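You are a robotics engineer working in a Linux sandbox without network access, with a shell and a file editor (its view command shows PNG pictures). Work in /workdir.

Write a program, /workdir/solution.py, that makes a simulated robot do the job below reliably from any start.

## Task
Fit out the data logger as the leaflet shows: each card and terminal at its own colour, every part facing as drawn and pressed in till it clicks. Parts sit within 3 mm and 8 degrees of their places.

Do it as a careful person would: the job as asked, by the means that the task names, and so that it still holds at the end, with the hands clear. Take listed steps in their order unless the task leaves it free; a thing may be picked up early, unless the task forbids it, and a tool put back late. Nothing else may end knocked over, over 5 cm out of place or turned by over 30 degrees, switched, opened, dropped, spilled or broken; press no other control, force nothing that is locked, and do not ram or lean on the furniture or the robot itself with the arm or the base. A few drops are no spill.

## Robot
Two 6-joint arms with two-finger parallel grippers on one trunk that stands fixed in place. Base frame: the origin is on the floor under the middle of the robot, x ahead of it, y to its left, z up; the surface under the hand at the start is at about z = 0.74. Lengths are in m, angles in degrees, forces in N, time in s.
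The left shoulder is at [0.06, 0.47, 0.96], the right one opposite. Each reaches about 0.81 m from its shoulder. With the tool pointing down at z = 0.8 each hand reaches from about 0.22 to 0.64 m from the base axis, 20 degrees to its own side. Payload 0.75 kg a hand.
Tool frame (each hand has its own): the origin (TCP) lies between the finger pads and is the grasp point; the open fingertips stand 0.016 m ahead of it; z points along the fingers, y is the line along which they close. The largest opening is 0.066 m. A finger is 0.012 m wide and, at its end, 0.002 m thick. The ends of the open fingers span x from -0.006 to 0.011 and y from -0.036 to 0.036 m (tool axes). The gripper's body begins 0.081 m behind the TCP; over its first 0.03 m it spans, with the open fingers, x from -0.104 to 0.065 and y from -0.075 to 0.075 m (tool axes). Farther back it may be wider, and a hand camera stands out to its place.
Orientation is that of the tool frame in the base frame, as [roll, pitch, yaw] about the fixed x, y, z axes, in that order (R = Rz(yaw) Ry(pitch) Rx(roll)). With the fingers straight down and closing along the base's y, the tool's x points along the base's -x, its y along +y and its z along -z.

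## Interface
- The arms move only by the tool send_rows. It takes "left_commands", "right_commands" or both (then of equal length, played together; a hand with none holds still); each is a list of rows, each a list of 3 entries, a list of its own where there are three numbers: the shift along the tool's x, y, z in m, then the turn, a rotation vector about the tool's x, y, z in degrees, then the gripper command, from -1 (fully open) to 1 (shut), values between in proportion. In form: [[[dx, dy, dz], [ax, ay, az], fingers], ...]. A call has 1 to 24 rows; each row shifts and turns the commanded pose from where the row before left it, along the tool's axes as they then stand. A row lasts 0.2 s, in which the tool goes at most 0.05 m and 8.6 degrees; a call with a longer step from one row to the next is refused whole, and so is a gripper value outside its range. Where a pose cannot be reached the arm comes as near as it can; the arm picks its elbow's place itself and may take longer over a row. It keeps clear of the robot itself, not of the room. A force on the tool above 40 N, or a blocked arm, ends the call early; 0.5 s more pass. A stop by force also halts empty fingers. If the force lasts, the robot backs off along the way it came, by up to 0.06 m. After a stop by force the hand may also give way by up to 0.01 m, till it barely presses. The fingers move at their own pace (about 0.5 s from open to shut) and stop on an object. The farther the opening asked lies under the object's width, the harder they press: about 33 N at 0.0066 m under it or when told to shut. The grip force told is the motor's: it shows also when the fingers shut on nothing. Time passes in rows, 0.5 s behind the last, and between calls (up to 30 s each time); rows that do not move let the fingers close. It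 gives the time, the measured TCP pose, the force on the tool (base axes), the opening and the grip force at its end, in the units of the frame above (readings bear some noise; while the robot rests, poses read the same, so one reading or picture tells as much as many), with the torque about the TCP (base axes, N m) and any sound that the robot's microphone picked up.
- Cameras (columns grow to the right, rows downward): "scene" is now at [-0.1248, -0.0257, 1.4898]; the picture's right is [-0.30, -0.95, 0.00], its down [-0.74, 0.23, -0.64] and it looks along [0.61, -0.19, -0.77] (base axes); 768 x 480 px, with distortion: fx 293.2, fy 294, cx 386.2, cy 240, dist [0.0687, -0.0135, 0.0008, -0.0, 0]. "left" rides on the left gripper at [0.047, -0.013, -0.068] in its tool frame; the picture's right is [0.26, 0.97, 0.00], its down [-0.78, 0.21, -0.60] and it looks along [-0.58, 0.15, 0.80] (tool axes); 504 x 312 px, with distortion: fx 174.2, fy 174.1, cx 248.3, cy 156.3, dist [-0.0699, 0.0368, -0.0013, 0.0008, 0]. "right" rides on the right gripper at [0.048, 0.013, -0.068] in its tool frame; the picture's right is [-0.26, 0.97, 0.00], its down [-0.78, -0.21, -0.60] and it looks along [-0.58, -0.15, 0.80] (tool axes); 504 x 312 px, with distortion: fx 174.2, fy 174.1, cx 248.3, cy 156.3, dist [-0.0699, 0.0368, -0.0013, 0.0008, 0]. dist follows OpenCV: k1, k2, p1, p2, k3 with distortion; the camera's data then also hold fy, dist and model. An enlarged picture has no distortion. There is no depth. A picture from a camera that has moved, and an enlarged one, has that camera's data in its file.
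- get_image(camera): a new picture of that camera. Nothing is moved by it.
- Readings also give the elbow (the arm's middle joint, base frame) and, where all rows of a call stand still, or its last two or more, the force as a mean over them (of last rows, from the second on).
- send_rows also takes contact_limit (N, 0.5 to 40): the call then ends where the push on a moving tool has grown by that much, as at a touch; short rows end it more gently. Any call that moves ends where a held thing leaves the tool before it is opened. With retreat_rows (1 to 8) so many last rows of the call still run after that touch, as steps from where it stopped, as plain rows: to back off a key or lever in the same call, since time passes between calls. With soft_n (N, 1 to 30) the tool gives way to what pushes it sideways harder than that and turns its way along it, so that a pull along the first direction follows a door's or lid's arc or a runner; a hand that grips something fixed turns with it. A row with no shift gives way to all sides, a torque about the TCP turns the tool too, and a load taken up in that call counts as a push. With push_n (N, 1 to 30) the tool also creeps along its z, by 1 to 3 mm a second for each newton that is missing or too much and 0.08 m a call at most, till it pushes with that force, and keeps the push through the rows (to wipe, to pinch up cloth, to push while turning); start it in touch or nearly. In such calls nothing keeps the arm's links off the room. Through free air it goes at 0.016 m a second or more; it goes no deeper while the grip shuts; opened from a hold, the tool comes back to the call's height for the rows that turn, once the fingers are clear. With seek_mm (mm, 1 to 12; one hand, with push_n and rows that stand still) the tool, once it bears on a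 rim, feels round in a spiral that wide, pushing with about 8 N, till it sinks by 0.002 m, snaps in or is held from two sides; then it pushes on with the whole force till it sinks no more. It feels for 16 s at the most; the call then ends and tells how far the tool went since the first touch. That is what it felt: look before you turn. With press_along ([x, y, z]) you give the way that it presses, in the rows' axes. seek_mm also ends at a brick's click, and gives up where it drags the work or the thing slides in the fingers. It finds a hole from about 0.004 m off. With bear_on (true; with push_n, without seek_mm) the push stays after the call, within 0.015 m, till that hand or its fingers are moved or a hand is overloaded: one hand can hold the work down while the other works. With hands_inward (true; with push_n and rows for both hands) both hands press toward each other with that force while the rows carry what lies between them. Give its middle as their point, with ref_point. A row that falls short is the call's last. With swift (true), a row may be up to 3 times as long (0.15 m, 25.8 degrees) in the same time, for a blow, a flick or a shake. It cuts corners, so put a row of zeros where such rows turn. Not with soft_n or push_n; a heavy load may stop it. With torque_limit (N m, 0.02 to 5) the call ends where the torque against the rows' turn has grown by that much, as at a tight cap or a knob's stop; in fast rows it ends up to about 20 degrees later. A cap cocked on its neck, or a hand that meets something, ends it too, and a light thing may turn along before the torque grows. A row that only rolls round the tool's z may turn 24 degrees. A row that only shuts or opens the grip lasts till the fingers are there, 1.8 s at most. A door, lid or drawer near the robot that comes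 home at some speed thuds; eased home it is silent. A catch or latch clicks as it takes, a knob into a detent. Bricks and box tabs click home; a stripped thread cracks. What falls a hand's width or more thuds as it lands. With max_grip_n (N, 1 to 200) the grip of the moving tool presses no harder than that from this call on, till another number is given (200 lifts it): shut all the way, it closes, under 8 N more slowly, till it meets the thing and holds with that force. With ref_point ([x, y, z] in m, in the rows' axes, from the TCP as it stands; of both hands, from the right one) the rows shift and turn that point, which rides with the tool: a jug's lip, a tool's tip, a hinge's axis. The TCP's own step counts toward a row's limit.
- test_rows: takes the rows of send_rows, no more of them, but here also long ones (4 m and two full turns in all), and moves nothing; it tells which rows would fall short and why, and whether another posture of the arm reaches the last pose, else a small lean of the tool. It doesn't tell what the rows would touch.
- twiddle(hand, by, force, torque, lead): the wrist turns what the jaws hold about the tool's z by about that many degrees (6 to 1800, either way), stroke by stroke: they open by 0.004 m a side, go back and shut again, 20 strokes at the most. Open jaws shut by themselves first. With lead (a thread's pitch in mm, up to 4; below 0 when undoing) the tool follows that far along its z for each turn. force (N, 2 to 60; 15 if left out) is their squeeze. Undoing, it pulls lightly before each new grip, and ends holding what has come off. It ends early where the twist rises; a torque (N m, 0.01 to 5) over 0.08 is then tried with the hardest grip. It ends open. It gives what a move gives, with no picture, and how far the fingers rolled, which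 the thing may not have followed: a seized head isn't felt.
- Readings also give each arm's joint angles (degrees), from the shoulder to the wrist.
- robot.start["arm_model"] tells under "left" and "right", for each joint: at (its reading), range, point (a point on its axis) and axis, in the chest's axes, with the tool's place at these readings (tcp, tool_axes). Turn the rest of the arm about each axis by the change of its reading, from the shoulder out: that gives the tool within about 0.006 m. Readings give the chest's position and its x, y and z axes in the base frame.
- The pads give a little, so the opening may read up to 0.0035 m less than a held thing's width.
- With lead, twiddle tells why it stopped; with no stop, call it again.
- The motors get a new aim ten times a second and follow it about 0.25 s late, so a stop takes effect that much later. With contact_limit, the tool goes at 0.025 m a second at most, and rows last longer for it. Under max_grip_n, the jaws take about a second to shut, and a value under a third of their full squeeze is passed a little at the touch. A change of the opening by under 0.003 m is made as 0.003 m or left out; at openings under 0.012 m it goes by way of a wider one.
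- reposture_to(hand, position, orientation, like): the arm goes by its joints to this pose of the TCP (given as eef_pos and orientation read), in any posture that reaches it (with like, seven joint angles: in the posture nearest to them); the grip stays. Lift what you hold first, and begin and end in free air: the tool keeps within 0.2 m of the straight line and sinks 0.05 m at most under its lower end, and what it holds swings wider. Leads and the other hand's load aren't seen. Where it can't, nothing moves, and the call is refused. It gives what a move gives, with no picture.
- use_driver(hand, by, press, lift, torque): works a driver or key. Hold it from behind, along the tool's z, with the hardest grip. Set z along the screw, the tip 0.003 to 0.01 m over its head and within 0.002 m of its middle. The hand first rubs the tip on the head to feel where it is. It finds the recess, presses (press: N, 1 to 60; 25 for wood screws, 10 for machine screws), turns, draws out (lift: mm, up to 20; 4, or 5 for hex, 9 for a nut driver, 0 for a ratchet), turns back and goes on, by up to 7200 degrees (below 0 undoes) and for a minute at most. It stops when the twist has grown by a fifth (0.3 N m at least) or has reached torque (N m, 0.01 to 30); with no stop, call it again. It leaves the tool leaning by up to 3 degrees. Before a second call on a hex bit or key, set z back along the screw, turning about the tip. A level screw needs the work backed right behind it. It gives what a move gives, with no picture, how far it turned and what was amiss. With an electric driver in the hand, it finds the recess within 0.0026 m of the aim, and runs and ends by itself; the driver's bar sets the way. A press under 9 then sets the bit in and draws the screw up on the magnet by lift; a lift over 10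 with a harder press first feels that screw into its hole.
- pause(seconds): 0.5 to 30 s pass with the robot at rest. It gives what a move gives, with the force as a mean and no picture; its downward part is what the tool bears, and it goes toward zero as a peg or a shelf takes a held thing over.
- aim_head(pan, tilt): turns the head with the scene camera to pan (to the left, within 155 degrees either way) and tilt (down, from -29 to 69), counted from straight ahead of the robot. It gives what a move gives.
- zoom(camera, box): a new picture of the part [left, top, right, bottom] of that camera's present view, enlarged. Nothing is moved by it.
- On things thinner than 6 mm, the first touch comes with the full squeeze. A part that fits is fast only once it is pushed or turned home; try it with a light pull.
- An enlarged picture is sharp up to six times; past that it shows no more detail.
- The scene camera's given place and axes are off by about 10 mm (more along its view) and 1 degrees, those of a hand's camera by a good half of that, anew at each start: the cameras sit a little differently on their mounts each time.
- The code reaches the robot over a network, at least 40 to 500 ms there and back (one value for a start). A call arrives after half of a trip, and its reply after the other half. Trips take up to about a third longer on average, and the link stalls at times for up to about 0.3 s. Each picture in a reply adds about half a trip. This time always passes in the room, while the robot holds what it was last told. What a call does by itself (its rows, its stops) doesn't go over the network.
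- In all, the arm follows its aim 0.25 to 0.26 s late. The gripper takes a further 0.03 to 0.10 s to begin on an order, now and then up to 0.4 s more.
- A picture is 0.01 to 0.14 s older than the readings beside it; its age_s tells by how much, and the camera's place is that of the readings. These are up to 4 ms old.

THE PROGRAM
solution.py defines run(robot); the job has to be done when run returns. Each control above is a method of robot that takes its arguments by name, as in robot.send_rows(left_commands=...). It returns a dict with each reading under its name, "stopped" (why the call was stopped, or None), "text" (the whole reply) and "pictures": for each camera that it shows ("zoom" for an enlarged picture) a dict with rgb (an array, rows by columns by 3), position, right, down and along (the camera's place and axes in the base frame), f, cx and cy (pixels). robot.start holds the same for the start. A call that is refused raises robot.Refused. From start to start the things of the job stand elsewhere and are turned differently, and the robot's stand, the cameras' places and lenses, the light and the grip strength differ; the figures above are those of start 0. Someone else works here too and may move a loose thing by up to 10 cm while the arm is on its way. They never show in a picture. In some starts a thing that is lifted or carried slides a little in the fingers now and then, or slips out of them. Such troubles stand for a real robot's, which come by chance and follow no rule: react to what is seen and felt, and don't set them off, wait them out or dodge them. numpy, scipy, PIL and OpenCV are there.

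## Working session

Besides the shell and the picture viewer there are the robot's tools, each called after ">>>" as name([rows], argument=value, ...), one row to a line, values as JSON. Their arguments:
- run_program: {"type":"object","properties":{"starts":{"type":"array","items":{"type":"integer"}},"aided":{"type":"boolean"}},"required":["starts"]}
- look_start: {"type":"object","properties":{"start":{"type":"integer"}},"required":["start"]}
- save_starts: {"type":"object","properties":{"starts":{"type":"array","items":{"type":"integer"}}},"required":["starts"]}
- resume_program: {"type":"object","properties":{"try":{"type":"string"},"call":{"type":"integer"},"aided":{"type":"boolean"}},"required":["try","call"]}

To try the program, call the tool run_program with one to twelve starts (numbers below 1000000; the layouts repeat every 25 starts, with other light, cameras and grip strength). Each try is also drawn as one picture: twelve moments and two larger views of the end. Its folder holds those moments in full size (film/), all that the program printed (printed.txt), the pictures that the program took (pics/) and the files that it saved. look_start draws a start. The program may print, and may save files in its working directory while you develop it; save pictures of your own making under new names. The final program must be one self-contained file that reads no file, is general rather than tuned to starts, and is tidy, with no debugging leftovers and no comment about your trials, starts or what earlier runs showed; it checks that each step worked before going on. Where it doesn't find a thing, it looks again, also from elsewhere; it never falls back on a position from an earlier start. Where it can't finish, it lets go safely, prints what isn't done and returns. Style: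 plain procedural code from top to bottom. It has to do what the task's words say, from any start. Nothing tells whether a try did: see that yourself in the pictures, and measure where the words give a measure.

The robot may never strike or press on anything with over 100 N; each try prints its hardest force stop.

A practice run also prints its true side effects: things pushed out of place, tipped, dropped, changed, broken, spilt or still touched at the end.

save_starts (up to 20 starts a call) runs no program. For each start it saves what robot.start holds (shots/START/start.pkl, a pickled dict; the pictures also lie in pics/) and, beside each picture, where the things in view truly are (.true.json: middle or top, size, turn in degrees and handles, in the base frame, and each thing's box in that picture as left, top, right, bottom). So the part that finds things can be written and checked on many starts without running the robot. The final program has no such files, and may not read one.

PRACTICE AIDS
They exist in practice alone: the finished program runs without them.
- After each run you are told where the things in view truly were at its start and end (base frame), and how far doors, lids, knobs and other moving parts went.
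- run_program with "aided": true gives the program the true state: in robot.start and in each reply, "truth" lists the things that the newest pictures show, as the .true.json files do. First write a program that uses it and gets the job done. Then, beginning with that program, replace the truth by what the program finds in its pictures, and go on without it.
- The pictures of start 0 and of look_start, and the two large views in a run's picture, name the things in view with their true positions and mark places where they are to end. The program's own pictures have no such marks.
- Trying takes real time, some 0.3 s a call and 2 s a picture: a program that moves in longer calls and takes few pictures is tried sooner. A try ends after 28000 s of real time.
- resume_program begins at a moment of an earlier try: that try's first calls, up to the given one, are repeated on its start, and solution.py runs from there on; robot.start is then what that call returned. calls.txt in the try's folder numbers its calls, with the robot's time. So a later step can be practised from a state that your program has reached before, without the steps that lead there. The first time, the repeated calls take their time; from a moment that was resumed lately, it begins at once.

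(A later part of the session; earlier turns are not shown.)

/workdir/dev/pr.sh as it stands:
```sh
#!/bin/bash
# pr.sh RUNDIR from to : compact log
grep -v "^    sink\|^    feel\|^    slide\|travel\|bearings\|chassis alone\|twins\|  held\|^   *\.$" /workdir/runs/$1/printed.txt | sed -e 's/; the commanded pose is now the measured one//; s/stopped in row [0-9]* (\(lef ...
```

>>> run_program(starts=[1,2,3,5,7,8])

```text
start 1: the program ran to its end; ended at 1914 s after 1753 calls; force stops 0; side effects: none; picture: runs/026_start1/film.png
truly, at the start (base frame, m): power card middle [0.543, 0.187, 0.785], turned -90.0 degrees; processor card middle [0.543, 0.267, 0.785], turned -90.0 degrees; input card middle [0.543, 0.147, 0.785], turned -90.0 degrees; memory card middle [0.543, 0.227, 0.785], turned -90.0 degrees; card retainer middle [0.652, -0.186, 0.753], turned -77.0 degrees; radio module middle [0.645, -0.318, 0.752], turned -79.0 degrees; two way terminal middle [0.435, -0.209, 0.754], turned -17.0 degrees; three way terminal middle [0.455, -0.064, 0.754], turned -84.0 degrees; four way terminal middle [0.438, -0.272, 0.754], turned 99.0 degrees; logger chassis middle [0.543, 0.005, 0.793], turned -90.0 degrees; logger assembly jig middle [0.535, 0.005, 0.755], turned -90.0 degrees; red work t-shirt middle [0.527, -0.462, 0.784], its own corners (two of the hem, then the upper outer ends) [[0.434, -0.47, 0.743], [0.537, -0.444, 0.742], [0.446, -0.587, 0.752], [0.459, -0.403, 0.741]], the middle of its top edge [0.636, -0.493, 0.744], 12% lying open
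truly, at the end (base frame, m): power card middle [0.564, 0.065, 0.807], turned -90.0 degrees; processor card middle [0.564, 0.037, 0.807], turned -90.0 degrees; input card middle [0.564, 0.009, 0.807], turned -90.0 degrees; memory card middle [0.564, -0.019, 0.807], turned -90.0 degrees; card retainer middle [0.588, 0.024, 0.836], turned -90.0 degrees; radio module middle [0.572, -0.072, 0.795], turned -90.0 degrees; two way terminal middle [0.494, 0.066, 0.782], turned -90.0 degrees; three way terminal middle [0.494, 0.022, 0.782], turned -90.0 degrees; four way terminal middle [0.494, -0.03, 0.782], turned -90.0 degrees; red work t-shirt middle [0.527, -0.462, 0.784], its own corners (two of the hem, then the upper outer ends) [[0.434, -0.47, 0.743], [0.537, -0.444, 0.742], [0.446, -0.587, 0.752], [0.459, -0.403, 0.741]], the middle of its top edge [0.636, -0.493, 0.744], 12% lying open
                                                                                                                                                                                                                                                                                                                                                                                                                                                                                                                                                                                                                                                                                                                                                                                                                                                                                                                                                                                                                                                                                                                                                                                                                                                                                                                                                                                                                                                                                                                                                      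                                                                                                                                                                                                                                                                                                                                                                                                                                                                                                                                                                                                                                                                                                                                                                                                                                                                                                                                                                                                .
cpu 172 pictures 285 calls 1753 not done []

start 2: the program ran to its end; ended at 3153 s after 2400 calls; force stops 1, the hardest at 40 N; side effects: logger three is still touched; picture: runs/026_start2/film.png
truly, at the start (base frame, m): power card middle [0.543, 0.187, 0.785], turned -90.0 degrees; processor card middle [0.543, 0.267, 0.785], turned -90.0 degrees; input card middle [0.543, 0.147, 0.785], turned -90.0 degrees; memory card middle [0.543, 0.227, 0.785], turned -90.0 degrees; card retainer middle [0.643, -0.235, 0.753], turned 178.0 degrees; radio module middle [0.435, 0.116, 0.76], turned -34.0 degrees; two way terminal middle [0.456, -0.119, 0.754], turned -101.0 degrees; three way terminal middle [0.421, -0.092, 0.754], turned 76.0 degrees; four way terminal middle [0.458, -0.236,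 0.754], turned -73.0 degrees; red work t-shirt middle [0.527, -0.462, 0.784], its own corners (two of the hem, then the upper outer ends) [[0.433, -0.47, 0.743], [0.537, -0.444, 0.742], [0.446, -0.587, 0.752], [0.459, -0.403, 0.741]], the middle of its top edge [0.636, -0.494, 0.744], 12% lying open; logger chassis middle [0.543, 0.005, 0.793], turned -90.0 degrees; logger assembly jig middle [0.535, 0.005, 0.755], turned -90.0 degrees
truly, at the end (base frame, m): power card middle [0.568, 0.063, 0.807], turned -90.0 degrees; processor card middle [0.568, 0.034, 0.807], turned -90.0 degrees; input card middle [0.568, 0.007, 0.807], turned -90.0 degrees; memory card middle [0.568, -0.021, 0.807], turned -89.0 degrees; card retainer middle [0.592, 0.021, 0.836], turned -90.0 degrees; radio module middle [0.576, -0.075, 0.795], turned -90.0 degrees; two way terminal middle [0.498, 0.063, 0.782], turned -90.0 degrees; three way terminal middle [0.498, 0.019, 0.797], turned -90.0 degrees; four way terminal middle [0.462, -0.239, 0.754], turned -73.0 degrees; logger chassis middle [0.548, 0.001, 0.793], turned -90.0 degrees; logger assembly jig middle [0.54, 0.002, 0.755], turned -90.0 degrees; data logger leaflet middle [0.799, 0.066, 0.873], turned -98.0 degrees; red work t-shirt middle [0.527, -0.462, 0.784], its own corners (two of the hem, then the upper outer ends) [[0.433, -0.47, 0.743], [0.537, -0.444, 0.742], [0.446, -0.587, 0.752], [0.459, -0.403, 0.741]], the middle of its top edge [0.636, -0.494, 0.744], 12% lying open
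                                                                                                                                                                                                                                                                                                                                                                                                                                                                                                                                                                                                                                                                                                                                                                                                                                                                                                                                                                                                                                                                                                                                                                                                                                                                                                                                                                                                                                                                                                                                                                                                                                                                                                                                                                                                                                                                                                                                                                                                                                                                                                                                                                                                                                                                                                                                                                                                                                                                                                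             .
cpu 193 pictures 400 calls 2401 not done ['three way terminal', 'four way terminal']

start 3: the program ran to its end; ended at 1130 s after 945 calls; force stops 0; side effects: none; picture: runs/026_start3/film.png
truly, at the start (base frame, m): power card middle [0.543, 0.137, 0.785], turned -90.0 degrees; processor card middle [0.543, 0.217, 0.785], turned -90.0 degrees; input card middle [0.543, 0.097, 0.785], turned -90.0 degrees; memory card middle [0.543, 0.177, 0.785], turned -90.0 degrees; card retainer middle [0.597, -0.302, 0.753], turned -153.0 degrees; radio module middle [0.683, -0.072, 0.764], turned 4.0 degrees; two way terminal middle [0.453, -0.251, 0.754], turned 16.0 degrees; three way terminal middle [0.423, -0.215, 0.754], turned -102.0 degrees; four way terminal middle [0.43, -0.334, 0.754], turned -45.0 degrees; red work t-shirt middle [0.527, -0.512, 0.784], its own corners (two of the hem, then the upper outer ends) [[0.433, -0.52, 0.743], [0.537, -0.494, 0.742], [0.446, -0.637, 0.752], [0.459, -0.453, 0.741]], the middle of its top edge [0.636, -0.544, 0.744], 12% lying open; logger chassis middle [0.543, -0.045, 0.793], turned -90.0 degrees; logger assembly jig middle [0.535, -0.045, 0.755], turned -90.0 degrees
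truly, at the end (base frame, m): power card middle [0.565, 0.017, 0.807], turned -90.0 degrees; processor card middle [0.565, -0.011, 0.807], turned -90.0 degrees; input card middle [0.565, -0.039, 0.808], turned -90.0 degrees; memory card middle [0.565, -0.067, 0.808], turned -90.0 degrees; card retainer middle [0.665, -0.062, 0.753], turned -114.0 degrees; radio module middle [0.689, -0.075, 0.764], turned -5.0 degrees; two way terminal middle [0.454, -0.251, 0.754], turned 16.0 degrees; three way terminal middle [0.424, -0.215, 0.754], turned -102.0 degrees; four way terminal middle [0.432, -0.334, 0.754], turned -45.0 degrees; red work t-shirt middle [0.527, -0.512, 0.784], its own corners (two of the hem, then the upper outer ends) [[0.433, -0.52, 0.743], [0.537, -0.494, 0.742], [0.446, -0.637, 0.752], [0.459, -0.453, 0.741]], the middle of its top edge [0.636, -0.544, 0.744], 12% lying open
                                                                                                                                                                                                                                                                                                                                                                                                                                                                                                                                                                                                                                                                                                                                                                                                                                                                                                                                                                                                                                                                                                                                                                                                                                                                                                                                                                                                                                                                                                                                                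                                                                                                                                                                                                                                                                                                                                                                                                                                                                                                                                                                                                                                                                                                                                                                                                                                                                                                         .
cpu 175 pictures 182 calls 945 not done ['card retainer', 'radio module', 'two way terminal', 'three way terminal', 'four way terminal']

start 5: the program ran to its end; ended at 704 s after 565 calls; force stops 0; side effects: none; picture: runs/026_start5/film.png
truly, at the start (base frame, m): power card middle [0.543, 0.137, 0.785], turned -90.0 degrees; processor card middle [0.543, 0.217, 0.785], turned -90.0 degrees; input card middle [0.543, 0.097, 0.785], turned -90.0 degrees; memory card middle [0.543, 0.177, 0.785], turned -90.0 degrees; card retainer middle [0.666, -0.269, 0.75], turned 100.0 degrees; radio module middle [0.52, -0.282, 0.76], turned 178.0 degrees; two way terminal middle [0.398, -0.217, 0.747], turned -39.0 degrees; three way terminal middle [0.436, -0.146, 0.754], turned 179.0 degrees; four way terminal middle [0.34, -0.211, 0.746], turned 88.0 degrees; logger chassis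 middle [0.543, -0.045, 0.793], turned -90.0 degrees; logger assembly jig middle [0.535, -0.045, 0.755], turned -90.0 degrees; red work t-shirt middle [0.527, -0.512, 0.784], its own corners (two of the hem, then the upper outer ends) [[0.433, -0.52, 0.743], [0.537, -0.494, 0.742], [0.446, -0.637, 0.752], [0.459, -0.453, 0.741]], the middle of its top edge [0.636, -0.544, 0.744], 12% lying open
truly, at the end (base frame, m): power card middle [0.564, 0.016, 0.807], turned -90.0 degrees; processor card middle [0.564, -0.012, 0.807], turned -90.0 degrees; input card middle [0.565, -0.04, 0.808], turned -90.0 degrees; memory card middle [0.564, -0.067, 0.808], turned -90.0 degrees; card retainer middle [0.668, -0.269, 0.75], turned 99.0 degrees; radio module middle [0.521, -0.282, 0.76], turned 178.0 degrees; two way terminal middle [0.398, -0.217, 0.747], turned -39.0 degrees; three way terminal middle [0.437, -0.146, 0.754], turned 179.0 degrees; four way terminal middle [0.34, -0.211, 0.746], turned 88.0 degrees; red work t-shirt middle [0.527, -0.512, 0.784], its own corners (two of the hem, then the upper outer ends) [[0.433, -0.52, 0.743], [0.537, -0.494, 0.742], [0.446, -0.637, 0.752], [0.459, -0.453, 0.741]], the middle of its top edge [0.636, -0.544, 0.744], 12% lying open
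                                                                                                                                                                                                                                                                                                                                                                                                                                                                                                                                                                                                                                                                                                                                                                                                                                                                                                                                                                                                                                                                                                                                                                                                                                                                                                                                                                                                                                                                                                                                                                                                                                                                                                                                                                                                                                                                                                                                                                                                                                                                                                                                                                                                                                                                                                                                                                                                                                                         .
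cpu 133 pictures 118 calls 565 not done ['card retainer', 'radio module', 'two way terminal', 'three way terminal', 'four way terminal']

start 7: the program ran to its end; ended at 2108 s after 1739 calls; force stops 0; side effects: none; picture: runs/026_start7/film.png
truly, at the start (base frame, m): power card middle [0.543, 0.087, 0.785], turned -90.0 degrees; processor card middle [0.543, 0.167, 0.785], turned -90.0 degrees; input card middle [0.543, 0.047, 0.785], turned -90.0 degrees; memory card middle [0.543, 0.127, 0.785], turned -90.0 degrees; card retainer middle [0.535, -0.362, 0.753], turned 88.0 degrees; radio module middle [0.565, -0.238, 0.76], turned 56.0 degrees; two way terminal middle [0.449, -0.347, 0.754], turned 19.0 degrees; three way terminal middle [0.505, -0.264, 0.754], turned -70.0 degrees; four way terminal middle [0.404, -0.391, 0.751], turned 68.0 degrees; red work t-shirt middle [0.527, -0.562, 0.784], its own corners (two of the hem, then the upper outer ends) [[0.433, -0.57, 0.743], [0.537, -0.544, 0.742], [0.446, -0.687, 0.752], [0.459, -0.503, 0.741]], the middle of its top edge [0.636, -0.594, 0.744], 12% lying open; logger chassis middle [0.543, -0.095, 0.793], turned -90.0 degrees; logger assembly jig middle [0.535, -0.095, 0.755], turned -90.0 degrees
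truly, at the end (base frame, m): power card middle [0.564, -0.032, 0.807], turned -90.0 degrees; processor card middle [0.564, -0.061, 0.807], turned -90.0 degrees; input card middle [0.565, -0.088, 0.808], turned -90.0 degrees; memory card middle [0.564, -0.117, 0.807], turned -89.0 degrees; card retainer middle [0.588, -0.074, 0.836], turned -90.0 degrees; radio module middle [0.572, -0.17, 0.795], turned -90.0 degrees; two way terminal middle [0.494, -0.032, 0.782], turned -91.0 degrees; three way terminal middle [0.494, -0.076, 0.782], turned -90.0 degrees; four way terminal middle [0.494, -0.128, 0.782], turned -90.0 degrees; red work t-shirt middle [0.527, -0.562, 0.784], its own corners (two of the hem, then the upper outer ends) [[0.433, -0.57, 0.743], [0.537, -0.544, 0.742], [0.446, -0.687, 0.752], [0.459, -0.503, 0.741]], the middle of its top edge [0.636, -0.594, 0.744], 12% lying open
                                                                                                                                                                                                                                                                                                                                                                                                                                                                                                                                                                                                                                                                                                                                                                                                                                                                                                                                                                                                                                                                                                                                                                                                                                                                                                                                                                                                                                                                                                                                                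                                                                                                                                                                                                                                                                                                                                                                                                                                                                                                                                                                                                                                                                                                                                                                                                                                                                                                                                                                                                      .
cpu 153 pictures 266 calls 1739 not done []

start 8: the program ran to its end; ended at 1070 s after 805 calls; force stops 0; side effects: none; picture: runs/026_start8/film.png
truly, at the start (base frame, m): power card middle [0.543, 0.137, 0.785], turned -90.0 degrees; processor card middle [0.543, 0.217, 0.785], turned -90.0 degrees; input card middle [0.543, 0.097, 0.785], turned -90.0 degrees; memory card middle [0.543, 0.177, 0.785], turned -90.0 degrees; card retainer middle [0.585, -0.195, 0.753], turned 164.0 degrees; radio module middle [0.67, -0.278, 0.752], turned 45.0 degrees; two way terminal middle [0.515, -0.291, 0.754], turned -13.0 degrees; three way terminal middle [0.365, -0.165, 0.746], turned -106.0 degrees; four way terminal middle [0.398, -0.309, 0.75], turned -21.0 degrees; logger chassis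 middle [0.543, -0.045, 0.793], turned -90.0 degrees; logger assembly jig middle [0.535, -0.045, 0.755], turned -90.0 degrees; red work t-shirt middle [0.527, -0.512, 0.784], its own corners (two of the hem, then the upper outer ends) [[0.434, -0.52, 0.743], [0.537, -0.494, 0.742], [0.446, -0.637, 0.752], [0.459, -0.453, 0.741]], the middle of its top edge [0.636, -0.543, 0.744], 12% lying open
truly, at the end (base frame, m): power card middle [0.563, 0.018, 0.807], turned -90.0 degrees; processor card middle [0.563, -0.011, 0.807], turned -90.0 degrees; input card middle [0.563, -0.039, 0.807], turned -90.0 degrees; memory card middle [0.563, -0.067, 0.807], turned -89.0 degrees; card retainer middle [0.593, -0.028, 0.835], turned -112.0 degrees; radio module middle [0.67, -0.278, 0.752], turned 45.0 degrees; two way terminal middle [0.515, -0.291, 0.754], turned -13.0 degrees; three way terminal middle [0.365, -0.165, 0.746], turned -106.0 degrees; four way terminal middle [0.397, -0.309, 0.746], turned -19.0 degrees; red work t-shirt middle [0.527, -0.512, 0.784], its own corners (two of the hem, then the upper outer ends) [[0.434, -0.52, 0.743], [0.537, -0.494, 0.742], [0.446, -0.637, 0.752], [0.459, -0.453, 0.741]], the middle of its top edge [0.636, -0.543, 0.744], 12% lying open
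                                                                                                                                                                                                                                                                                                                                                                                                                                                                                                                                                                                                                                                                                                                                                                                                                                                                                                                                                                                                                                                                                                                                                                                                                                                                                                                                                                                                                                                                                                                                                                                                                                                                                                                                                                                                                                                                                                                                                                                                                                                                                                                                                                                                                                                                                                                                                                                                                                                         .
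cpu 183 pictures 156 calls 805 not done ['card retainer', 'radio module', 'two way terminal', 'three way terminal', 'four way terminal']
```

```bash
cd /workdir; for s in 3 8 5; do echo "=========== $s"; dev/pr.sh 026_start$s | sed -n '/== card retainer/,$p' | head -120; done
```

```text
=========== 3
== card retainer
-- call 661 cpu 86
 [176] [177] scores card retainer [0.73]
 found card retainer 0.73 [599.5 -303.9 753.3] [-0. -1. -63.] False inf
 plan card retainer 10.9 0.0 (0, 0) [340. -250. 740.]
 right tips [0. 0. 5.] closing [-1. 0. 0.] along [0.1 0.04 -0.99] [-0. -0.1 -0.99] x up -0.1
 [179] seen [-0.1 -6.9 -5.3 -4.6 -2.2 0.2] [0.82] 0.8
 at grip [0.7 -0.5 -1.6] [-0.7 2. -0.1]
 gripped 13.0 of 14
 misfit [4.2 31.] [0.4 -1.8 -0.3]
 down [0.5 -3.3] [-5. -4.2 20.5]
-- call 713 cpu 88
 [182] [183] scores card retainer [0.72]
 found card retainer 0.72 [340.8 -247.4 745.8] [-1. 1. -180.] False inf
 plan card retainer 5.7 1.7 (0, 0) home
 right tips [0. -54. 5.] closing [-1. 0. 0.] along [-0.01 -0.74 -0.68] [-0. 0.74 -0.67] x up -0.74
 [185] seen [-1.5 1.1 -4.1 0.8 -0.7 -0.2] [0.72] 0.69
 at grip [-0.6 -0.3 0.2] [-0.3 0.1 0.]
 gripped 13.2 of 14
 misfit [7.7 35.5] [1. -1. 0.6]
 misfit [2.1 14.4] [0.1 0.9 0.6]
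 misfit [4.8 5.9] [2. 0.2 0.1]
 slid 9.2 of 5.3 effort 0 [6.2 2.1 -1.2] [3.5 0.7]
 misfit [4.6 16.4] [1.6 1.2 0.]
 misfit [3.7 9.8] [0.5 1.1 0.5]
 misfit [1.4 5.] [2.4 0.9 -0.]
 slid 5.3 of 6.2 effort 0 [-1.6 0.5 -0.5] [-0.4 3.]
 misfit [7.5 9.1] [1.4 1.5 0.4]
 slid 5.1 of 2.1 effort 2.4 [0.4 0. -1.2] [1.4 0.4]
 misfit [13.6 7.9] [0.7 2.5 0.6]
 slid 3.5 of 3.3 effort 4.4 [2.8 1. -1.9] [1.2 1.8]
 misfit [13. 4.5] [-1.7 3.5 -0.1]
 slid 8.9 of 6.7 effort 0.9 [7.4 3.1 -1.] [1.4 1.6]
 misfit [13.9 9.1] [-3.5 3.8 -0.4]
 slid 4.0 of 2.1 effort 0.6 [9.9 4.3 -0.8] [1. 2.9]
 misfit [16.7 14.6] [-4.9 4.1 -0.4]
 misfit [16.7 15.] [-4.9 4. -0.3]
 misfit [10.1 8.] [-3. 1.9 0.1]
 slid 7.6 of 3.2 effort 0 [-6. -2.3 -1.2] [1.8 1.]
 misfit [8.5 20.] [-2.6 2.5 -0.1]
 misfit [5.3 10.9] [-2.1 1.8 0.4]
 misfit [2.9 6.8] [1.3 1. 1.1]
 slid 5.0 of 4.4 effort 0 [-8.5 -3. -0.1] [-0.1 0.4]
 jump stop right [23. 54. 28. 44. 76. -73.] [0.2 -5.2 0.4 0.3 -0.4 -0.2] [26.4 10.8 -8.2] t: 1007.4
left_eef_pos: [0.3069, 0.4795, 1.0334]
left_orientation: [176.6, -1.2, 178.6]
left_force: [-0.8, 0.4, 0.1]
left_torque: [-0.01, 0.01, -0.01]
left_gripper_width: 0.0228
left_grasp_force: 0.1

-- call 893 cpu 99
 [221] [222] scores card retainer [0.23]
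 scores card retainer [0.34 0.23 0.25 0.11 0.07 0.04 0.03 0.36 0.09 0.03 0.11 0.03 0.29 0.31]
 [255] scores card retainer [0.43 0.03 0.02 0.41 0.39 0.02 0.05 0. 0.08 0.04 0. 0.12 0. 0.]
 found card retainer 0.43 [428.2 -21.4 755.2] [-127. 0. 127.] False inf
 plan card retainer inf inf (0, 0) home
== card retainer
-- call 919 cpu 140
 [285] [286] scores card retainer [0.36]
 scores card retainer [0.23 0.32 0.12 0.04 0.13 0.07 0.1 0.13 0.12 0.33 0.03 0.32 0.04 0.3]
 [319] scores card retainer [0.4 0.02 0.49 0.05 0.37 0.45 0.4 0.19 0.4 0.01 0.07 0.02 0. 0.]
 found card retainer 0.55 [427.4 -29.6 750.2] [-18. 91. -18.] False inf
 plan card retainer inf inf (0, 0) home
Not done: card retainer, radio module, two way terminal, three way terminal, four way terminal
cpu 175 pictures 182 calls 945 not done ['card retainer', 'radio module', 'two way terminal', 'three way terminal', 'four way terminal']
=========== 8
== card retainer
-- call 511 cpu 78
 [156] [157] scores card retainer [0.67]
 found card retainer 0.67 [594. -182.9 753.3] [0. -0. -105.] False inf
 plan card retainer 6.1 1.4 (0, 0) home
 right tips [0. -54. 5.] closing [-1. 0. 0.] along [0.57 -0.15 -0.81] [-0.01 0.59 -0.81] x up -0.59
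 [160] seen [-0.5 0.3 0.2 -0.4 0.3 -0.2] [0.58] 0.6
 at grip [-0.9 -1.2 -2.2] [-0.4 0.4 -0.1]
 gripped 13.4 of 14
 misfit [2.2 34.9] [-0.2 0.6 0.4]
 misfit [2.7 15.] [-0.3 1.2 0.7]
 misfit [0.8 1.2] [0.6 0.7 -0.2]
 sunk to [1.3 -0.1] [4.6 0.6 1.9]
-- call 577 cpu 81
 [167] [168] scores card retainer [0.72]
 found card retainer 0.72 [592.9 -12.2 837.9] [-0. -1. 1.] True inf
 touched right [-0.1 1.3 2.2] [0.56 0.32 -0.77]
 slid -0.4 of -9.2 effort 32.5 [-2. -1. 34.5] [0.3 -0.1]
 touched right [1.3 0.2 6.3] [0.43 0.25 -0.87]
 slid -12.4 of -13.3 effort 0 [2.4 1.8 3.3] [-1.1 -1.4]
 touched left [0.3 0.2 -0.2] [0.56 -0.32 -0.77]
 slid -0.7 of -6.8 effort 32.1 [-0.1 1. 29.4] [0.7 -0.6]
-- call 657 cpu 83
 [173] [174] scores card retainer [0.77]
 found card retainer 0.77 [587.7 -12.3 834.7] [1. -2. -5.] True inf
 touched right [0.6 0.9 0.9] [0.56 0.32 -0.77]
 slid -1.0 of -7.9 effort 31.8 [5.1 4.7 35.5] [1.5 -0.4]
 touched right [-0.3 -0.8 -2.4] [0.43 0.25 -0.87]
 slid -9.0 of -4.6 effort 0 [-2.7 -3.8 1.7] [0.7 -4.4]
 touched left [-1.3 -0.4 -4.7] [0.56 -0.32 -0.77]
 slid -8.8 of -2.3 effort 0 [0.2 0.6 1.] [-0.7 1.5]
-- call 735 cpu 85
 [179] [180] scores card retainer [0.37]
 scores card retainer [0.26 0.13 0.05 0.15 0.04 0.27 0.21 0.11 0.15 0.04 0.15 0.04 0.13 0.05]
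 [211] scores card retainer [0.06 0.02 0.01 0.34 0.38 0.4 0.09 0.04 0.06 0.33 0.01 0.07 0. 0.06]
 found card retainer 0.45 [432.7 -28.1 756.] [-1. 91. -0.] False inf
 plan card retainer inf inf (0, 0) home
== card retainer
-- call 760 cpu 118
 [241] [242] scores card retainer [0.26]
 scores card retainer [0.1 0.22 0.12 0.09 0.16 0.04 0.04 0.34 0.24 0.14 0.03 0.1 0.15 0.03]
 found card retainer 0.41 [421.8 -41.1 755.4] [-0. 21. 0.] False inf
 plan card retainer 11.7 0.8 (0, 0) [320. 0. 740.]
 right tips [0. -20. 5.] closing [-1. 0. 0.] along [-0.34 0.3 -0.89] [0. 0.31 -0.95] x up -0.28
 [275] seen [8.9 2.1 -2.2 -2.8 -7.2 1.4] [0.31] 0.2
-- call 778 cpu 143
 [276] [277] scores card retainer [0.38]
 scores card retainer [0.21 0.13 0.14 0.24 0.24 0.05 0.19 0.03 0.15 0.03 0.02 0.21 0.03 0.12]
 [308] scores card retainer [0.39 0.04 0.45 0.05 0.35 0.05 0.38 0.04 0.02 0.01 0. 0.01 0. 0.]
 found card retainer 0.47 [432.5 -27.7 755.3] [127. 1. -127.] False inf
 plan card retainer inf inf (0, 0) home
Not done: card retainer, radio module, two way terminal, three way terminal, four way terminal
cpu 183 pictures 156 calls 805 not done ['card retainer', 'radio module', 'two way terminal', 'three way terminal', 'four way terminal']
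=========== 5
== card retainer
-- call 559 cpu 132
 [299] [300] scores card retainer [0.62]
 found card retainer 0.62 [668.9 -259.2 749.4] [-22. 2. -169.] False inf
 plan card retainer inf inf (0, 0) home
== card retainer
-- call 561 cpu 133
 [302] [303] scores card retainer [0.62]
 found card retainer 0.62 [668.6 -259.1 749.8] [-22. 2. -169.] False inf
 plan card retainer inf inf (0, 0) home
Not done: card retainer, radio module, two way terminal, three way terminal, four way terminal
cpu 133 pictures 118 calls 565 not done ['card retainer', 'radio module', 'two way terminal', 'three way terminal', 'four way terminal']
```

```bash
cd /workdir; sed -n '/== card retainer/,$p' runs/026_start3/printed.txt | awk '/-- call 713/{f=1} f' | sed -e 's/  */ /g; s/\[ /[/g; s/ \]/]/g' | cut -c1-170 | head -150
```

```text
-- call 713 cpu 88
 [182] [183] scores card retainer [0.72]
 found card retainer 0.72 [340.8 -247.4 745.8] [-1. 1. -180.] False inf
 plan card retainer 5.7 1.7 (0, 0) home
 right tips [0. -54. 5.] closing [-1. 0. 0.] along [-0.01 -0.74 -0.68] [-0. 0.74 -0.67] x up -0.74
 travel right [55. 50. 73. -17. 99. 150.] lift [0. 0. 0. 0.] short 0
 [185] seen [-1.5 1.1 -4.1 0.8 -0.7 -0.2] [0.72] 0.69
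 sink [2.2 19.7] [2. 1.1 19.7] [-0.3 0.3 -0.] [-0.7 -1.8 1.6] [-0.2 -0.3 -0.3 -0.1 0.1 0.2]
 sink [0.9 11.1] [0.6 -0.7 11.1] [-0.7 0.2 -0.4] [-1.9 -1.6 1.6] [-0.1 -0.3 -0.4 -0. -0.1 -0.]
 sink [1.1 1.3] [1.1 0.3 1.3] [-0.2 0.2 -0.1] [0. 0.8 1.1] [-0. -0.4 -0.3 -0. 0.2 0.1]
 sink [1. 0.7] [0.9 0.5 0.7] [-0. 0.1 -0.3] [0.2 1.4 1.6] [0. -0.3 -0.3 -0.1 0.5 -0.]
 sink [0.4 0.6] [0.3 -0.3 0.6] [-0.3 0.2 -0.3] [-0.7 -1.8 0.7] [0.1 -0.3 -0.3 -0.1 0.4 -0.]
 sink [2.1 12.5] [-1.1 -1.8 12.5] [-0.8 0.5 -0.4] [-3.1 -4.1 2.] [0.1 -0.5 -0.4 -0.1 -0.1 0.1]
 sink [1.8 8.2] [-0.7 -1.6 8.2] [-0.5 0.3 -0.4] [-3. -4.5 2.5] [0.2 -0.6 -0.4 -0.2 -0.2 -0.1]
 sink [0.3 4.5] [-0.3 0.1 4.5] [-0.1 0. -0.1] [-2.4 -3.6 2.3] [0.1 -0.5 -0.3 -0.2 -0.2 -0.1]
 sink [0.9 0.2] [-0.7 -0.6 0.2] [-0.3 0.2 -0.] [-3.7 -5.9 2.6] [0.1 -0.6 -0.3 -0.2 -0.4 -0.]
 sink [0.7 0.2] [-0.6 -0.3 0.2] [-0.3 0.1 0.] [-3.6 -4.5 2.] [-0. -0.6 -0.3 -0.1 -0.5 -0.]
 at grip [-0.6 -0.3 0.2] [-0.3 0.1 0.]
 gripped 13.2 of 14
 travel right [22. 58. 40. 54. 68. -82.] lift [-20. 0. -32. 0.] short 0
 [186] bearings right [0.7 -5. -2. -0.7 0.1 -0.3] 0.54 prior [3.8 3.7 5.6 1. 1.3 1.]
 chassis alone [0.1 0.1 0.5 -0.4 0. 0.2]
 [187] [188] held [-1.1 0.1 1.1 0.2 -0.2 -0.6] 0.86
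 misfit [7.7 35.5] [1. -1. 0.6]
 sink [4.1 9.3] [-2. 3.1 9.9] [0.5 0.2 0.6] [1.4 1.1 1.3] [-0.1 -0.6 -0.1 0.1 -0.1 0.1]
 sink [2.6 -2.] [-2.1 0.6 -1.6] [-0.3 0.9 0.3] [-11.7 -4. -0.3] [-0.1 -0.9 -0.2 0.3 -0.3 -0.3]
 [189] bearings right [-0.4 -0.2 -0.3 0.3 -0.2 -0.1] 0.47 prior [0.7 0.7 1. 0.3 0.3 0.3]
 chassis alone [0.1 0.2 0.3 -0.8 0.2 -0.3]
 [190] held [0. 0. -0. 0. 0. -0.] 0.86
 misfit [2.1 14.4] [0.1 0.9 0.6]
 sink [2.1 0.9] [-1. 0.4 1.] [0.1 0.1 0.8] [-0.6 -0.1 1.9] [-0.2 -0.1 -0.9 -0. 0.5 0.7]
 sink [1.7 -2.8] [-1.3 0.1 -2.4] [-0.2 0.9 0.3] [-11.9 -3.9 1.8] [-0.2 -0.4 -0.7 0.1 0.2 0.1]
 feel [1.2 2.1] [-0.5 0.5 2.4] [-0.2 0.8 0.4] [-11.8 -5.4 4.3] [-0.2 -0.6 0. 0.2 -0.4 -0.5]
 feel [1.2 2.4] [-0.2 0.7 2.5] [0. 0.7 0.6] [-10. -4.5 5.] [-0.2 -0.6 0.4 0. -0.7 -0.7]
 feel [2.1 2.3] [1.2 0.9 2.3] [-0. 0.1 0.5] [4.1 1.3 7.3] [-0.2 -0.5 0.2 -0. -0.2 -0.4]
 feel [2.2 2.3] [1.3 0.9 2.4] [0.1 0.1 0.5] [2.6 1.3 5.7] [-0.2 -0.5 0.2 -0.2 0.1 -0.2]
 feel [2.2 2.3] [1.3 0.9 2.8] [0.4 0. 0.6] [11.5 4.9 6.7] [-0.2 -0.5 -0.1 -0.7 0.4 0.4]
 feel [1.8 2.7] [1.2 0.4 3.] [0.2 0.4 0.4] [3.8 2.6 5.6] [-0.2 -0.5 0.1 -0.7 0.4 0.1]
 feel [1.5 2.7] [0.8 0.3 3.] [0.2 0.4 0.5] [-1.5 1.1 5.9] [-0.1 -0.4 -0.1 -0.9 0.4 0.2]
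 feel [1.4 2.7] [0.6 0.1 2.9] [0.1 0.4 0.6] [5.3 2.4 6.4] [-0. -0.5 0.1 -0.9 0.1 0.3]
 feel [1.5 2.5] [0.8 0.1 2.6] [-0.1 0.3 0.5] [3.9 2.1 7.6] [0. -0.4 0. -0.8 0.1 0.3]
 feel [1.5 1.7] [-0.7 -0.6 2.2] [-0.4 0.8 0.5] [-7.8 -2.3 5.] [0. -0.3 -0.1 -0.7 0.1 -0.1]
 feel [1.9 1.6] [-0.9 -0.7 2.2] [-0.4 0.8 0.6] [-5. -1.4 5.2] [-0.1 -0.2 -0. -0.6 0. -0.3]
 feel [1.7 1.5] [-0.7 -0.6 2.1] [-0.4 0.6 0.7] [7.3 1.8 9.2] [-0.2 -0.2 0.1 -0.4 -0.3 -0.6]
 feel [1.7 1.5] [-0.6 -0.5 2.1] [-0.4 0.4 0.8] [-4.6 -3.2 7.5] [-0.1 -0. 0. -0.2 -0.7 -0.5]
 feel [3.4 2.1] [3. 0.5 2.2] [-0. -0.2 0.2] [1.9 -1.4 8.6] [0.1 -0. -0. -0.4 -0.2 -0.2]
 [191] bearings right [-0.2 -0.6 0. 0.1 0. -0.3] 0.51 prior [1. 1. 1.5 0.4 0.4 0.4]
 chassis alone [0.1 0.6 -0. -0.4 0.1 0.2]
 [192] [193] held [-0.3 -0. -0. -0.2 -1.7 0.4] 0.82
 misfit [4.8 5.9] [2. 0.2 0.1]
 slide 0.0 [0.8 0.6 3.6] [0.3 -0.4 0.2] [-1.5 0.1 -0.7]
 slide 0 [0.9 0.4 3.6] [0.2 -0.3 0.1] [1.7 1.2 -2.2]
 slide 3.0 [3.5 0.7 9.2] [0.8 -0.7 -0.1] [6.2 2.1 -1.2]
 slid 9.2 of 5.3 effort 0 [6.2 2.1 -1.2] [3.5 0.7]
 [194] bearings right [-0.2 -0.4 0.4 0.2 -0.1 -0.2] 0.51 prior [0.8 0.9 1.1 0.4 0.3 0.4]
 chassis alone [0.2 0.5 -0.1 -0.2 0.1 0.2]
 [195] held [-0. -0. 0. -0.1 -0.1 0.1] 0.81
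 misfit [4.6 16.4] [1.6 1.2 0.]
 sink [5. 5.5] [2.5 -3.7 6.3] [0.6 0.7 0.5] [-9.3 -3.8 -1.] [0.2 -1. -0.9 0.5 -0.1 -0.1]
 sink [2.5 7.4] [1.5 -0.5 8.3] [0.7 0.5 0.7] [-8.7 -3.9 0.2] [0.2 -1. -0.5 0.1 -0.4 -0.1]
 sink [2. -7.] [1.2 -0.9 -6.5] [-0.3 1.1 0.5] [-12.2 -5.5 1.1] [0.2 -0.7 -0.2 0.2 -0.3 -0.3]
 [196] bearings right [-0.7 -0.3 -0.2 0.2 -0.1 -0.2] 0.54 prior [0.8 0.8 1.1 0.3 0.3 0.3]
 chassis alone [0.1 0.4 -0.1 -0.4 0.1 0.1]
 [197] held [-0.1 0. -0.1 0. -0.7 -0.] 0.81
 misfit [3.7 9.8] [0.5 1.1 0.5]
 sink [2.2 -2.7] [1.3 -1.6 -2.1] [0.5 0.7 0.2] [13.5 5.4 2.1] [0.4 -1.8 0.7 -0.2 -0.3 -0.2]
 feel [2.2 2.1] [1. -1.6 2.6] [0.4 0.4 0.4] [7. 1.7 3.5] [0.6 -1.7 0.6 -0.4 -0.5 -0.1]
 feel [2.2 2.1] [1.1 -1.5 2.4] [0.2 0.3 0.3] [6.5 1.8 4.9] [0.7 -1.6 0.8 -0.4 -0.7 -0.2]
 feel [2.2 2.2] [1.3 -1.5 2.3] [0.1 0. 0.2] [9.9 2.6 4.5] [0.8 -1.3 0.4 -0.4 -0.4 0.1]
 feel [2.2 2.3] [1.4 -1.5 2.3] [0. -0.1 0.2] [8.6 1.9 5.7] [0.9 -1.1 0.4 -0.4 -0.5 0.2]
 feel [2.1 2.2] [1.7 -1.2 2.3] [0.1 -0.1 0.] [9.7 0.4 6.7] [1. -1. 0.2 -0.4 -0.2 0.3]
 feel [2.2 2.2] [1.7 -1.3 2.3] [-0. -0.1 -0.1] [3.7 -0.7 4.] [1. -0.9 0.1 -0.4 0.1 0.3]
 feel [2.1 2.2] [1.6 -1.3 2.3] [-0. -0.1 -0.1] [2.2 -1.3 3.9] [1.1 -0.9 0.4 -0.2 -0.2 0.2]
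 feel [2.4 2.1] [1.8 -1.4 2.2] [-0. -0.1 -0.2] [9.9 1.2 7.1] [1.2 -0.8 0.6 -0.1 -0.3 -0.1]
 feel [2.7 2.2] [1.9 -1.3 2.3] [0.1 -0.2 -0.3] [10.1 1.3 7.5] [1.2 -0.6 0.2 -0.2 0.2 0.1]
 feel [2.4 2.3] [1.7 -1.3 2.4] [0.1 -0.1 -0.2] [-4.5 -4.1 6.2] [1.3 -0.4 0.3 -0.2 0.1 0.]
 feel [2.3 2.2] [1.7 -1.1 2.3] [0.1 -0.2 -0.2] [3.7 -1.7 8.9] [1.4 -0.1 0.3 -0.2 -0. 0.1]
 feel [2.8 2.2] [2. -1.1 2.4] [0.2 -0.1 -0.4] [0.5 -2.8 8.9] [1.6 0.1 0. -0.4 0.4 0.2]
 feel [2.5 2.3] [1.8 -1.1 2.5] [0.2 -0.1 -0.4] [3.8 -0.9 8.5] [1.7 0.1 0.2 -0.4 0.5 0.1]
 feel [0.9 2.3] [0. -0.9 2.5] [0.2 -0.1 0.] [3.2 -0.8 7.8] [1.7 0.1 0.2 -0.6 0.5 0.3]
 feel [1.3 1.9] [-0.7 -1.1 2.] [0.1 0. 0.1] [-1. -3.7 10.] [1.6 0.4 0. -0.6 0.2 0.4]
 feel [1.2 1.6] [-0.5 -1.1 1.7] [-0. 0.2 0.] [-11. -8.8 13.2] [1.7 0.6 0.4 -0.4 -0.4 0.1]
 feel [1. 1.4] [-0.4 -0.9 1.5] [-0.1 0.6 0.] [-8.1 -10. 15.] [1.9 0.2 1.3 -0.2 -1.4 -0.5]
 [198] bearings right [0.5 0.2 0.2 0.4 -0.2 -0.] 0.49 prior [1. 1. 1.5 0.4 0.4 0.4]
 chassis alone [0.1 0.4 -0. -0.4 0.2 -0.]
 [199] [200] held [-0.3 0.1 -0.4 -0.2 -2.5 0.1] 0.82
 misfit [1.4 5.] [2.4 0.9 -0.]
 slide 0.0 [-1.1 0.1 0.4] [-0.2 -0.2 0.4] [4.1 0.3 -0.8]
 slide 2.5 [-0.4 3. 5.3] [0.2 -0.5 0.5] [-1.6 0.5 -0.5]
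 slid 5.3 of 6.2 effort 0 [-1.6 0.5 -0.5] [-0.4 3.]
 [201] bearings right [-0.3 -0.7 -0.4 0.8 -0.1 0.1] 0.5 prior [0.8 0.9 1.1 0.4 0.3 0.4]
 chassis alone [0.2 0.7 0. -0.6 0.1 0.3]
 [202] held [-0.1 -0.1 -0.1 0.3 -0.7 0.] 0.82
 misfit [7.5 9.1] [1.4 1.5 0.4]
 slide 0.0 [-0.5 -0. 0.9] [-0.1 0.3 -0.2] [1. -0.3 -1.5]
 slide 1.8 [-0.9 1.2 0.6] [0.2 0.1 -0.] [10.5 4.2 -0.8]
 slide 5.2 [1.4 0.4 5.1] [0.5 -0.1 -0.4] [0.4 0. -1.2]
 slid 5.1 of 2.1 effort 2.4 [0.4 0. -1.2] [1.4 0.4]
 [203] bearings right [-0.2 -0.2 -0.3 0.8 -0.1 0.] 0.46 prior [0.9 0.9 1.2 0.4 0.3 0.3]
 [204] held [-0.1 0. -0.2 0.2 -1.3 0.] 0.81
 misfit [13.6 7.9] [0.7 2.5 0.6]
 slide 0.0 [0. -0.1 2.1] [-0.2 0.3 0.1] [-7. -3.7 -1.8]
 slide 0.3 [-0.1 -0.2 2.2] [-0.2 0.4 0.] [-6.4 -2. -2.5]
 slide 3.2 [1.2 1.8 3.5] [0.1 -0.2 -0.] [2.8 1. -1.9]
 slid 3.5 of 3.3 effort 4.4 [2.8 1. -1.9] [1.2 1.8]
 [205] bearings right [-0.9 -1. -0.2 0.9 -0.4 0.3] 0.52 prior [0.9 0.9 1.2 0.3 0.3 0.3]
 chassis alone [0.1 0.3 0.2 -0.5 0.2 -0.2]
 [206] held [-0. -0. 0. 0.1 0. -0.] 0.81
 misfit [13. 4.5] [-1.7 3.5 -0.1]
 slide 0.0 [-0. -0.9 1.4] [-0.3 0.4 -0.2] [-6.7 -3.1 -2.]
 slide 1.2 [0.2 -0.5 5.] [-0.2 0.3 -0.1] [-8.4 -4.4 -1.9]
 slide 0 [0.2 -0.3 4.8] [-0.2 0.3 -0.2] [6.9 2.3 -0.8]
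 slide 3.2 [1.4 1.6 8.9] [0.1 -0.2 -0.1] [7.4 3.1 -1.]
 slid 8.9 of 6.7 effort 0.9 [7.4 3.1 -1.] [1.4 1.6]
 [207] bearings right [-0.1 -0.2 -0.6 0.6 -0.2 0.2] 0.52 prior [0.9 1. 1.3 0.3 0.3 0.3]
 [208] held [0. -0. -0.1 0.1 0. -0.1] 0.81
 misfit [13.9 9.1] [-3.5 3.8 -0.4]
 slide 0.0 [0.3 0. -0.6] [-0. -0.2 -0.] [5.7 1.8 0.9]
 slide 3.5 [1. 2.9 4.] [0.2 -0.6 -0.2] [9.9 4.3 -0.8]
 slid 4.0 of 2.1 effort 0.6 [9.9 4.3 -0.8] [1. 2.9]
 [209] bearings right [-0.1 -0.6 -0.3 0.3 -0.1 0.2] 0.54 prior [0.9 0.9 1.2 0.3 0.3 0.3]
 [210] held [-0. -0. 0. 0.3 -0.1 0.3] 0.8
 misfit [16.7 14.6] [-4.9 4.1 -0.4]
 [211] bearings right [0.1 -0.2 -0.4 0.2 -0. 0.1] 0.53 prior [0.5 0.6 0.5 0.3 0.2 0.3]
 [212] held [-0. 0. 0.1 0. 0. -0.] 0.82
 misfit [16.7 15.] [-4.9 4. -0.3]
 sink [11.8 -7.6] [-11.5 -1. -3.7] [-2.9 1.9 0.1] [4.8 2.5 0.5] [-0.1 -1.2 -0.2 0.5 -0.3 -0.]
 [213] bearings right [-0. 0.3 -0.5 0.3 -0.1 0.1] 0.54 prior [0.9 0.9 1.2 0.3 0.3 0.3]
 [214] held [-0. 0. 0. -0. 0. 0.] 0.81
 misfit [10.1 8.] [-3. 1.9 0.1]
 slide 0.0 [1.8 1. 7.6] [0.1 0. -0.5] [-6. -2.3 -1.2]
 slid 7.6 of 3.2 effort 0 [-6. -2.3 -1.2] [1.8 1.]
 [215] bearings right [0.2 -0.2 0.2 0.1 -0. 0.2] 0.54 prior [0.9 0.9 1.3 0.3 0.3 0.3]
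 [216] held [-0. 0. -0. -0.2 -0.2 -0.1] 0.81
 misfit [8.5 20.] [-2.6 2.5 -0.1]
 sink [7.2 -5.1] [-6.6 -0.3 -2.2] [-2.1 1.9 0.5] [-9. -4.8 -0.5] [-0.3 -0.7 -0.2 1. -0.6 -0.6]
 [217] bearings right [-0.3 0.2 -0.4 0.2 -0.1 0.2] 0.52 prior [0.8 0.8 1. 0.3 0.3 0.3]
 [218] held [0. -0. 0. 0. 0. -0.] 0.81
 misfit [5.3 10.9] [-2.1 1.8 0.4]
 sink [3.2 -2.3] [-2.5 0.2 -1.3] [-0.7 1.4 0.5] [3.6 0.5 1.6] [-0.2 -0.4 -0.3 0.4 -0.2 -0.3]
 feel [2.3 2.] [-1.1 1.1 2.8] [-0.5 1.1 0.7] [-12.1 -4.1 4.8] [-0.3 -0.9 1.1 0.5 -1. -0.9]
 feel [1.9 3.2] [0.3 1.7 3.5] [0.2 1. 0.4] [0.1 -1. 7.6] [-0.2 -0.3 -0. -0.2 -0.2 -0.7]
 feel [2.4 2.8] [-0.5 1.6 3.1] [-0.2 0.6 0.9] [-10. -3.1 5.4] [-0.4 -0.5 0.5 0. -0.4 -0.7]
 feel [2.4 2.8] [-0.5 1.6 3.1] [-0.2 0.6 0.9] [-9.5 -2.8 4.9] [-0.4 -0.5 0.6 -0. -0.4 -0.7]
 feel [2.6 2.7] [-0.7 1.6 3.] [-0.3 0.6 1.1] [0.6 1.3 6.3] [-0.5 -0.5 0.7 -0.1 -0.4 -0.5]
 feel [2.6 2.7] [-0.7 1.6 3.] [-0.3 0.6 1.1] [-0.9 0.8 6.2] [-0.6 -0.5 0.7 -0.2 -0.6 -0.4]
 feel [2.2 3.1] [0.2 1.8 3.4] [0.2 0.7 0.7] [5.9 2. 10.6] [-0.5 -0.4 0.3 -0.7 -0.3 -0.2]
 feel [1.9 2.8] [0.1 1.5 3.1] [-0.2 0.5 0.7] [-8.1 -2.1 5.5] [-0.5 0. -0.4 -0.5 0.2 -0.1]
 feel [1.9 2.9] [-0.1 1.3 3.2] [-0.1 0.4 0.9] [9.6 4.9 8.6] [-0.6 -0.1 -0.1 -0.7 0.3 0.1]
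 feel [1.4 2.3] [-0.2 0.7 2.8] [-0.3 0.6 0.8] [-4.4 1.5 6.7] [-0.7 -0.1 0. -0.6 0.4 -0.2]
```

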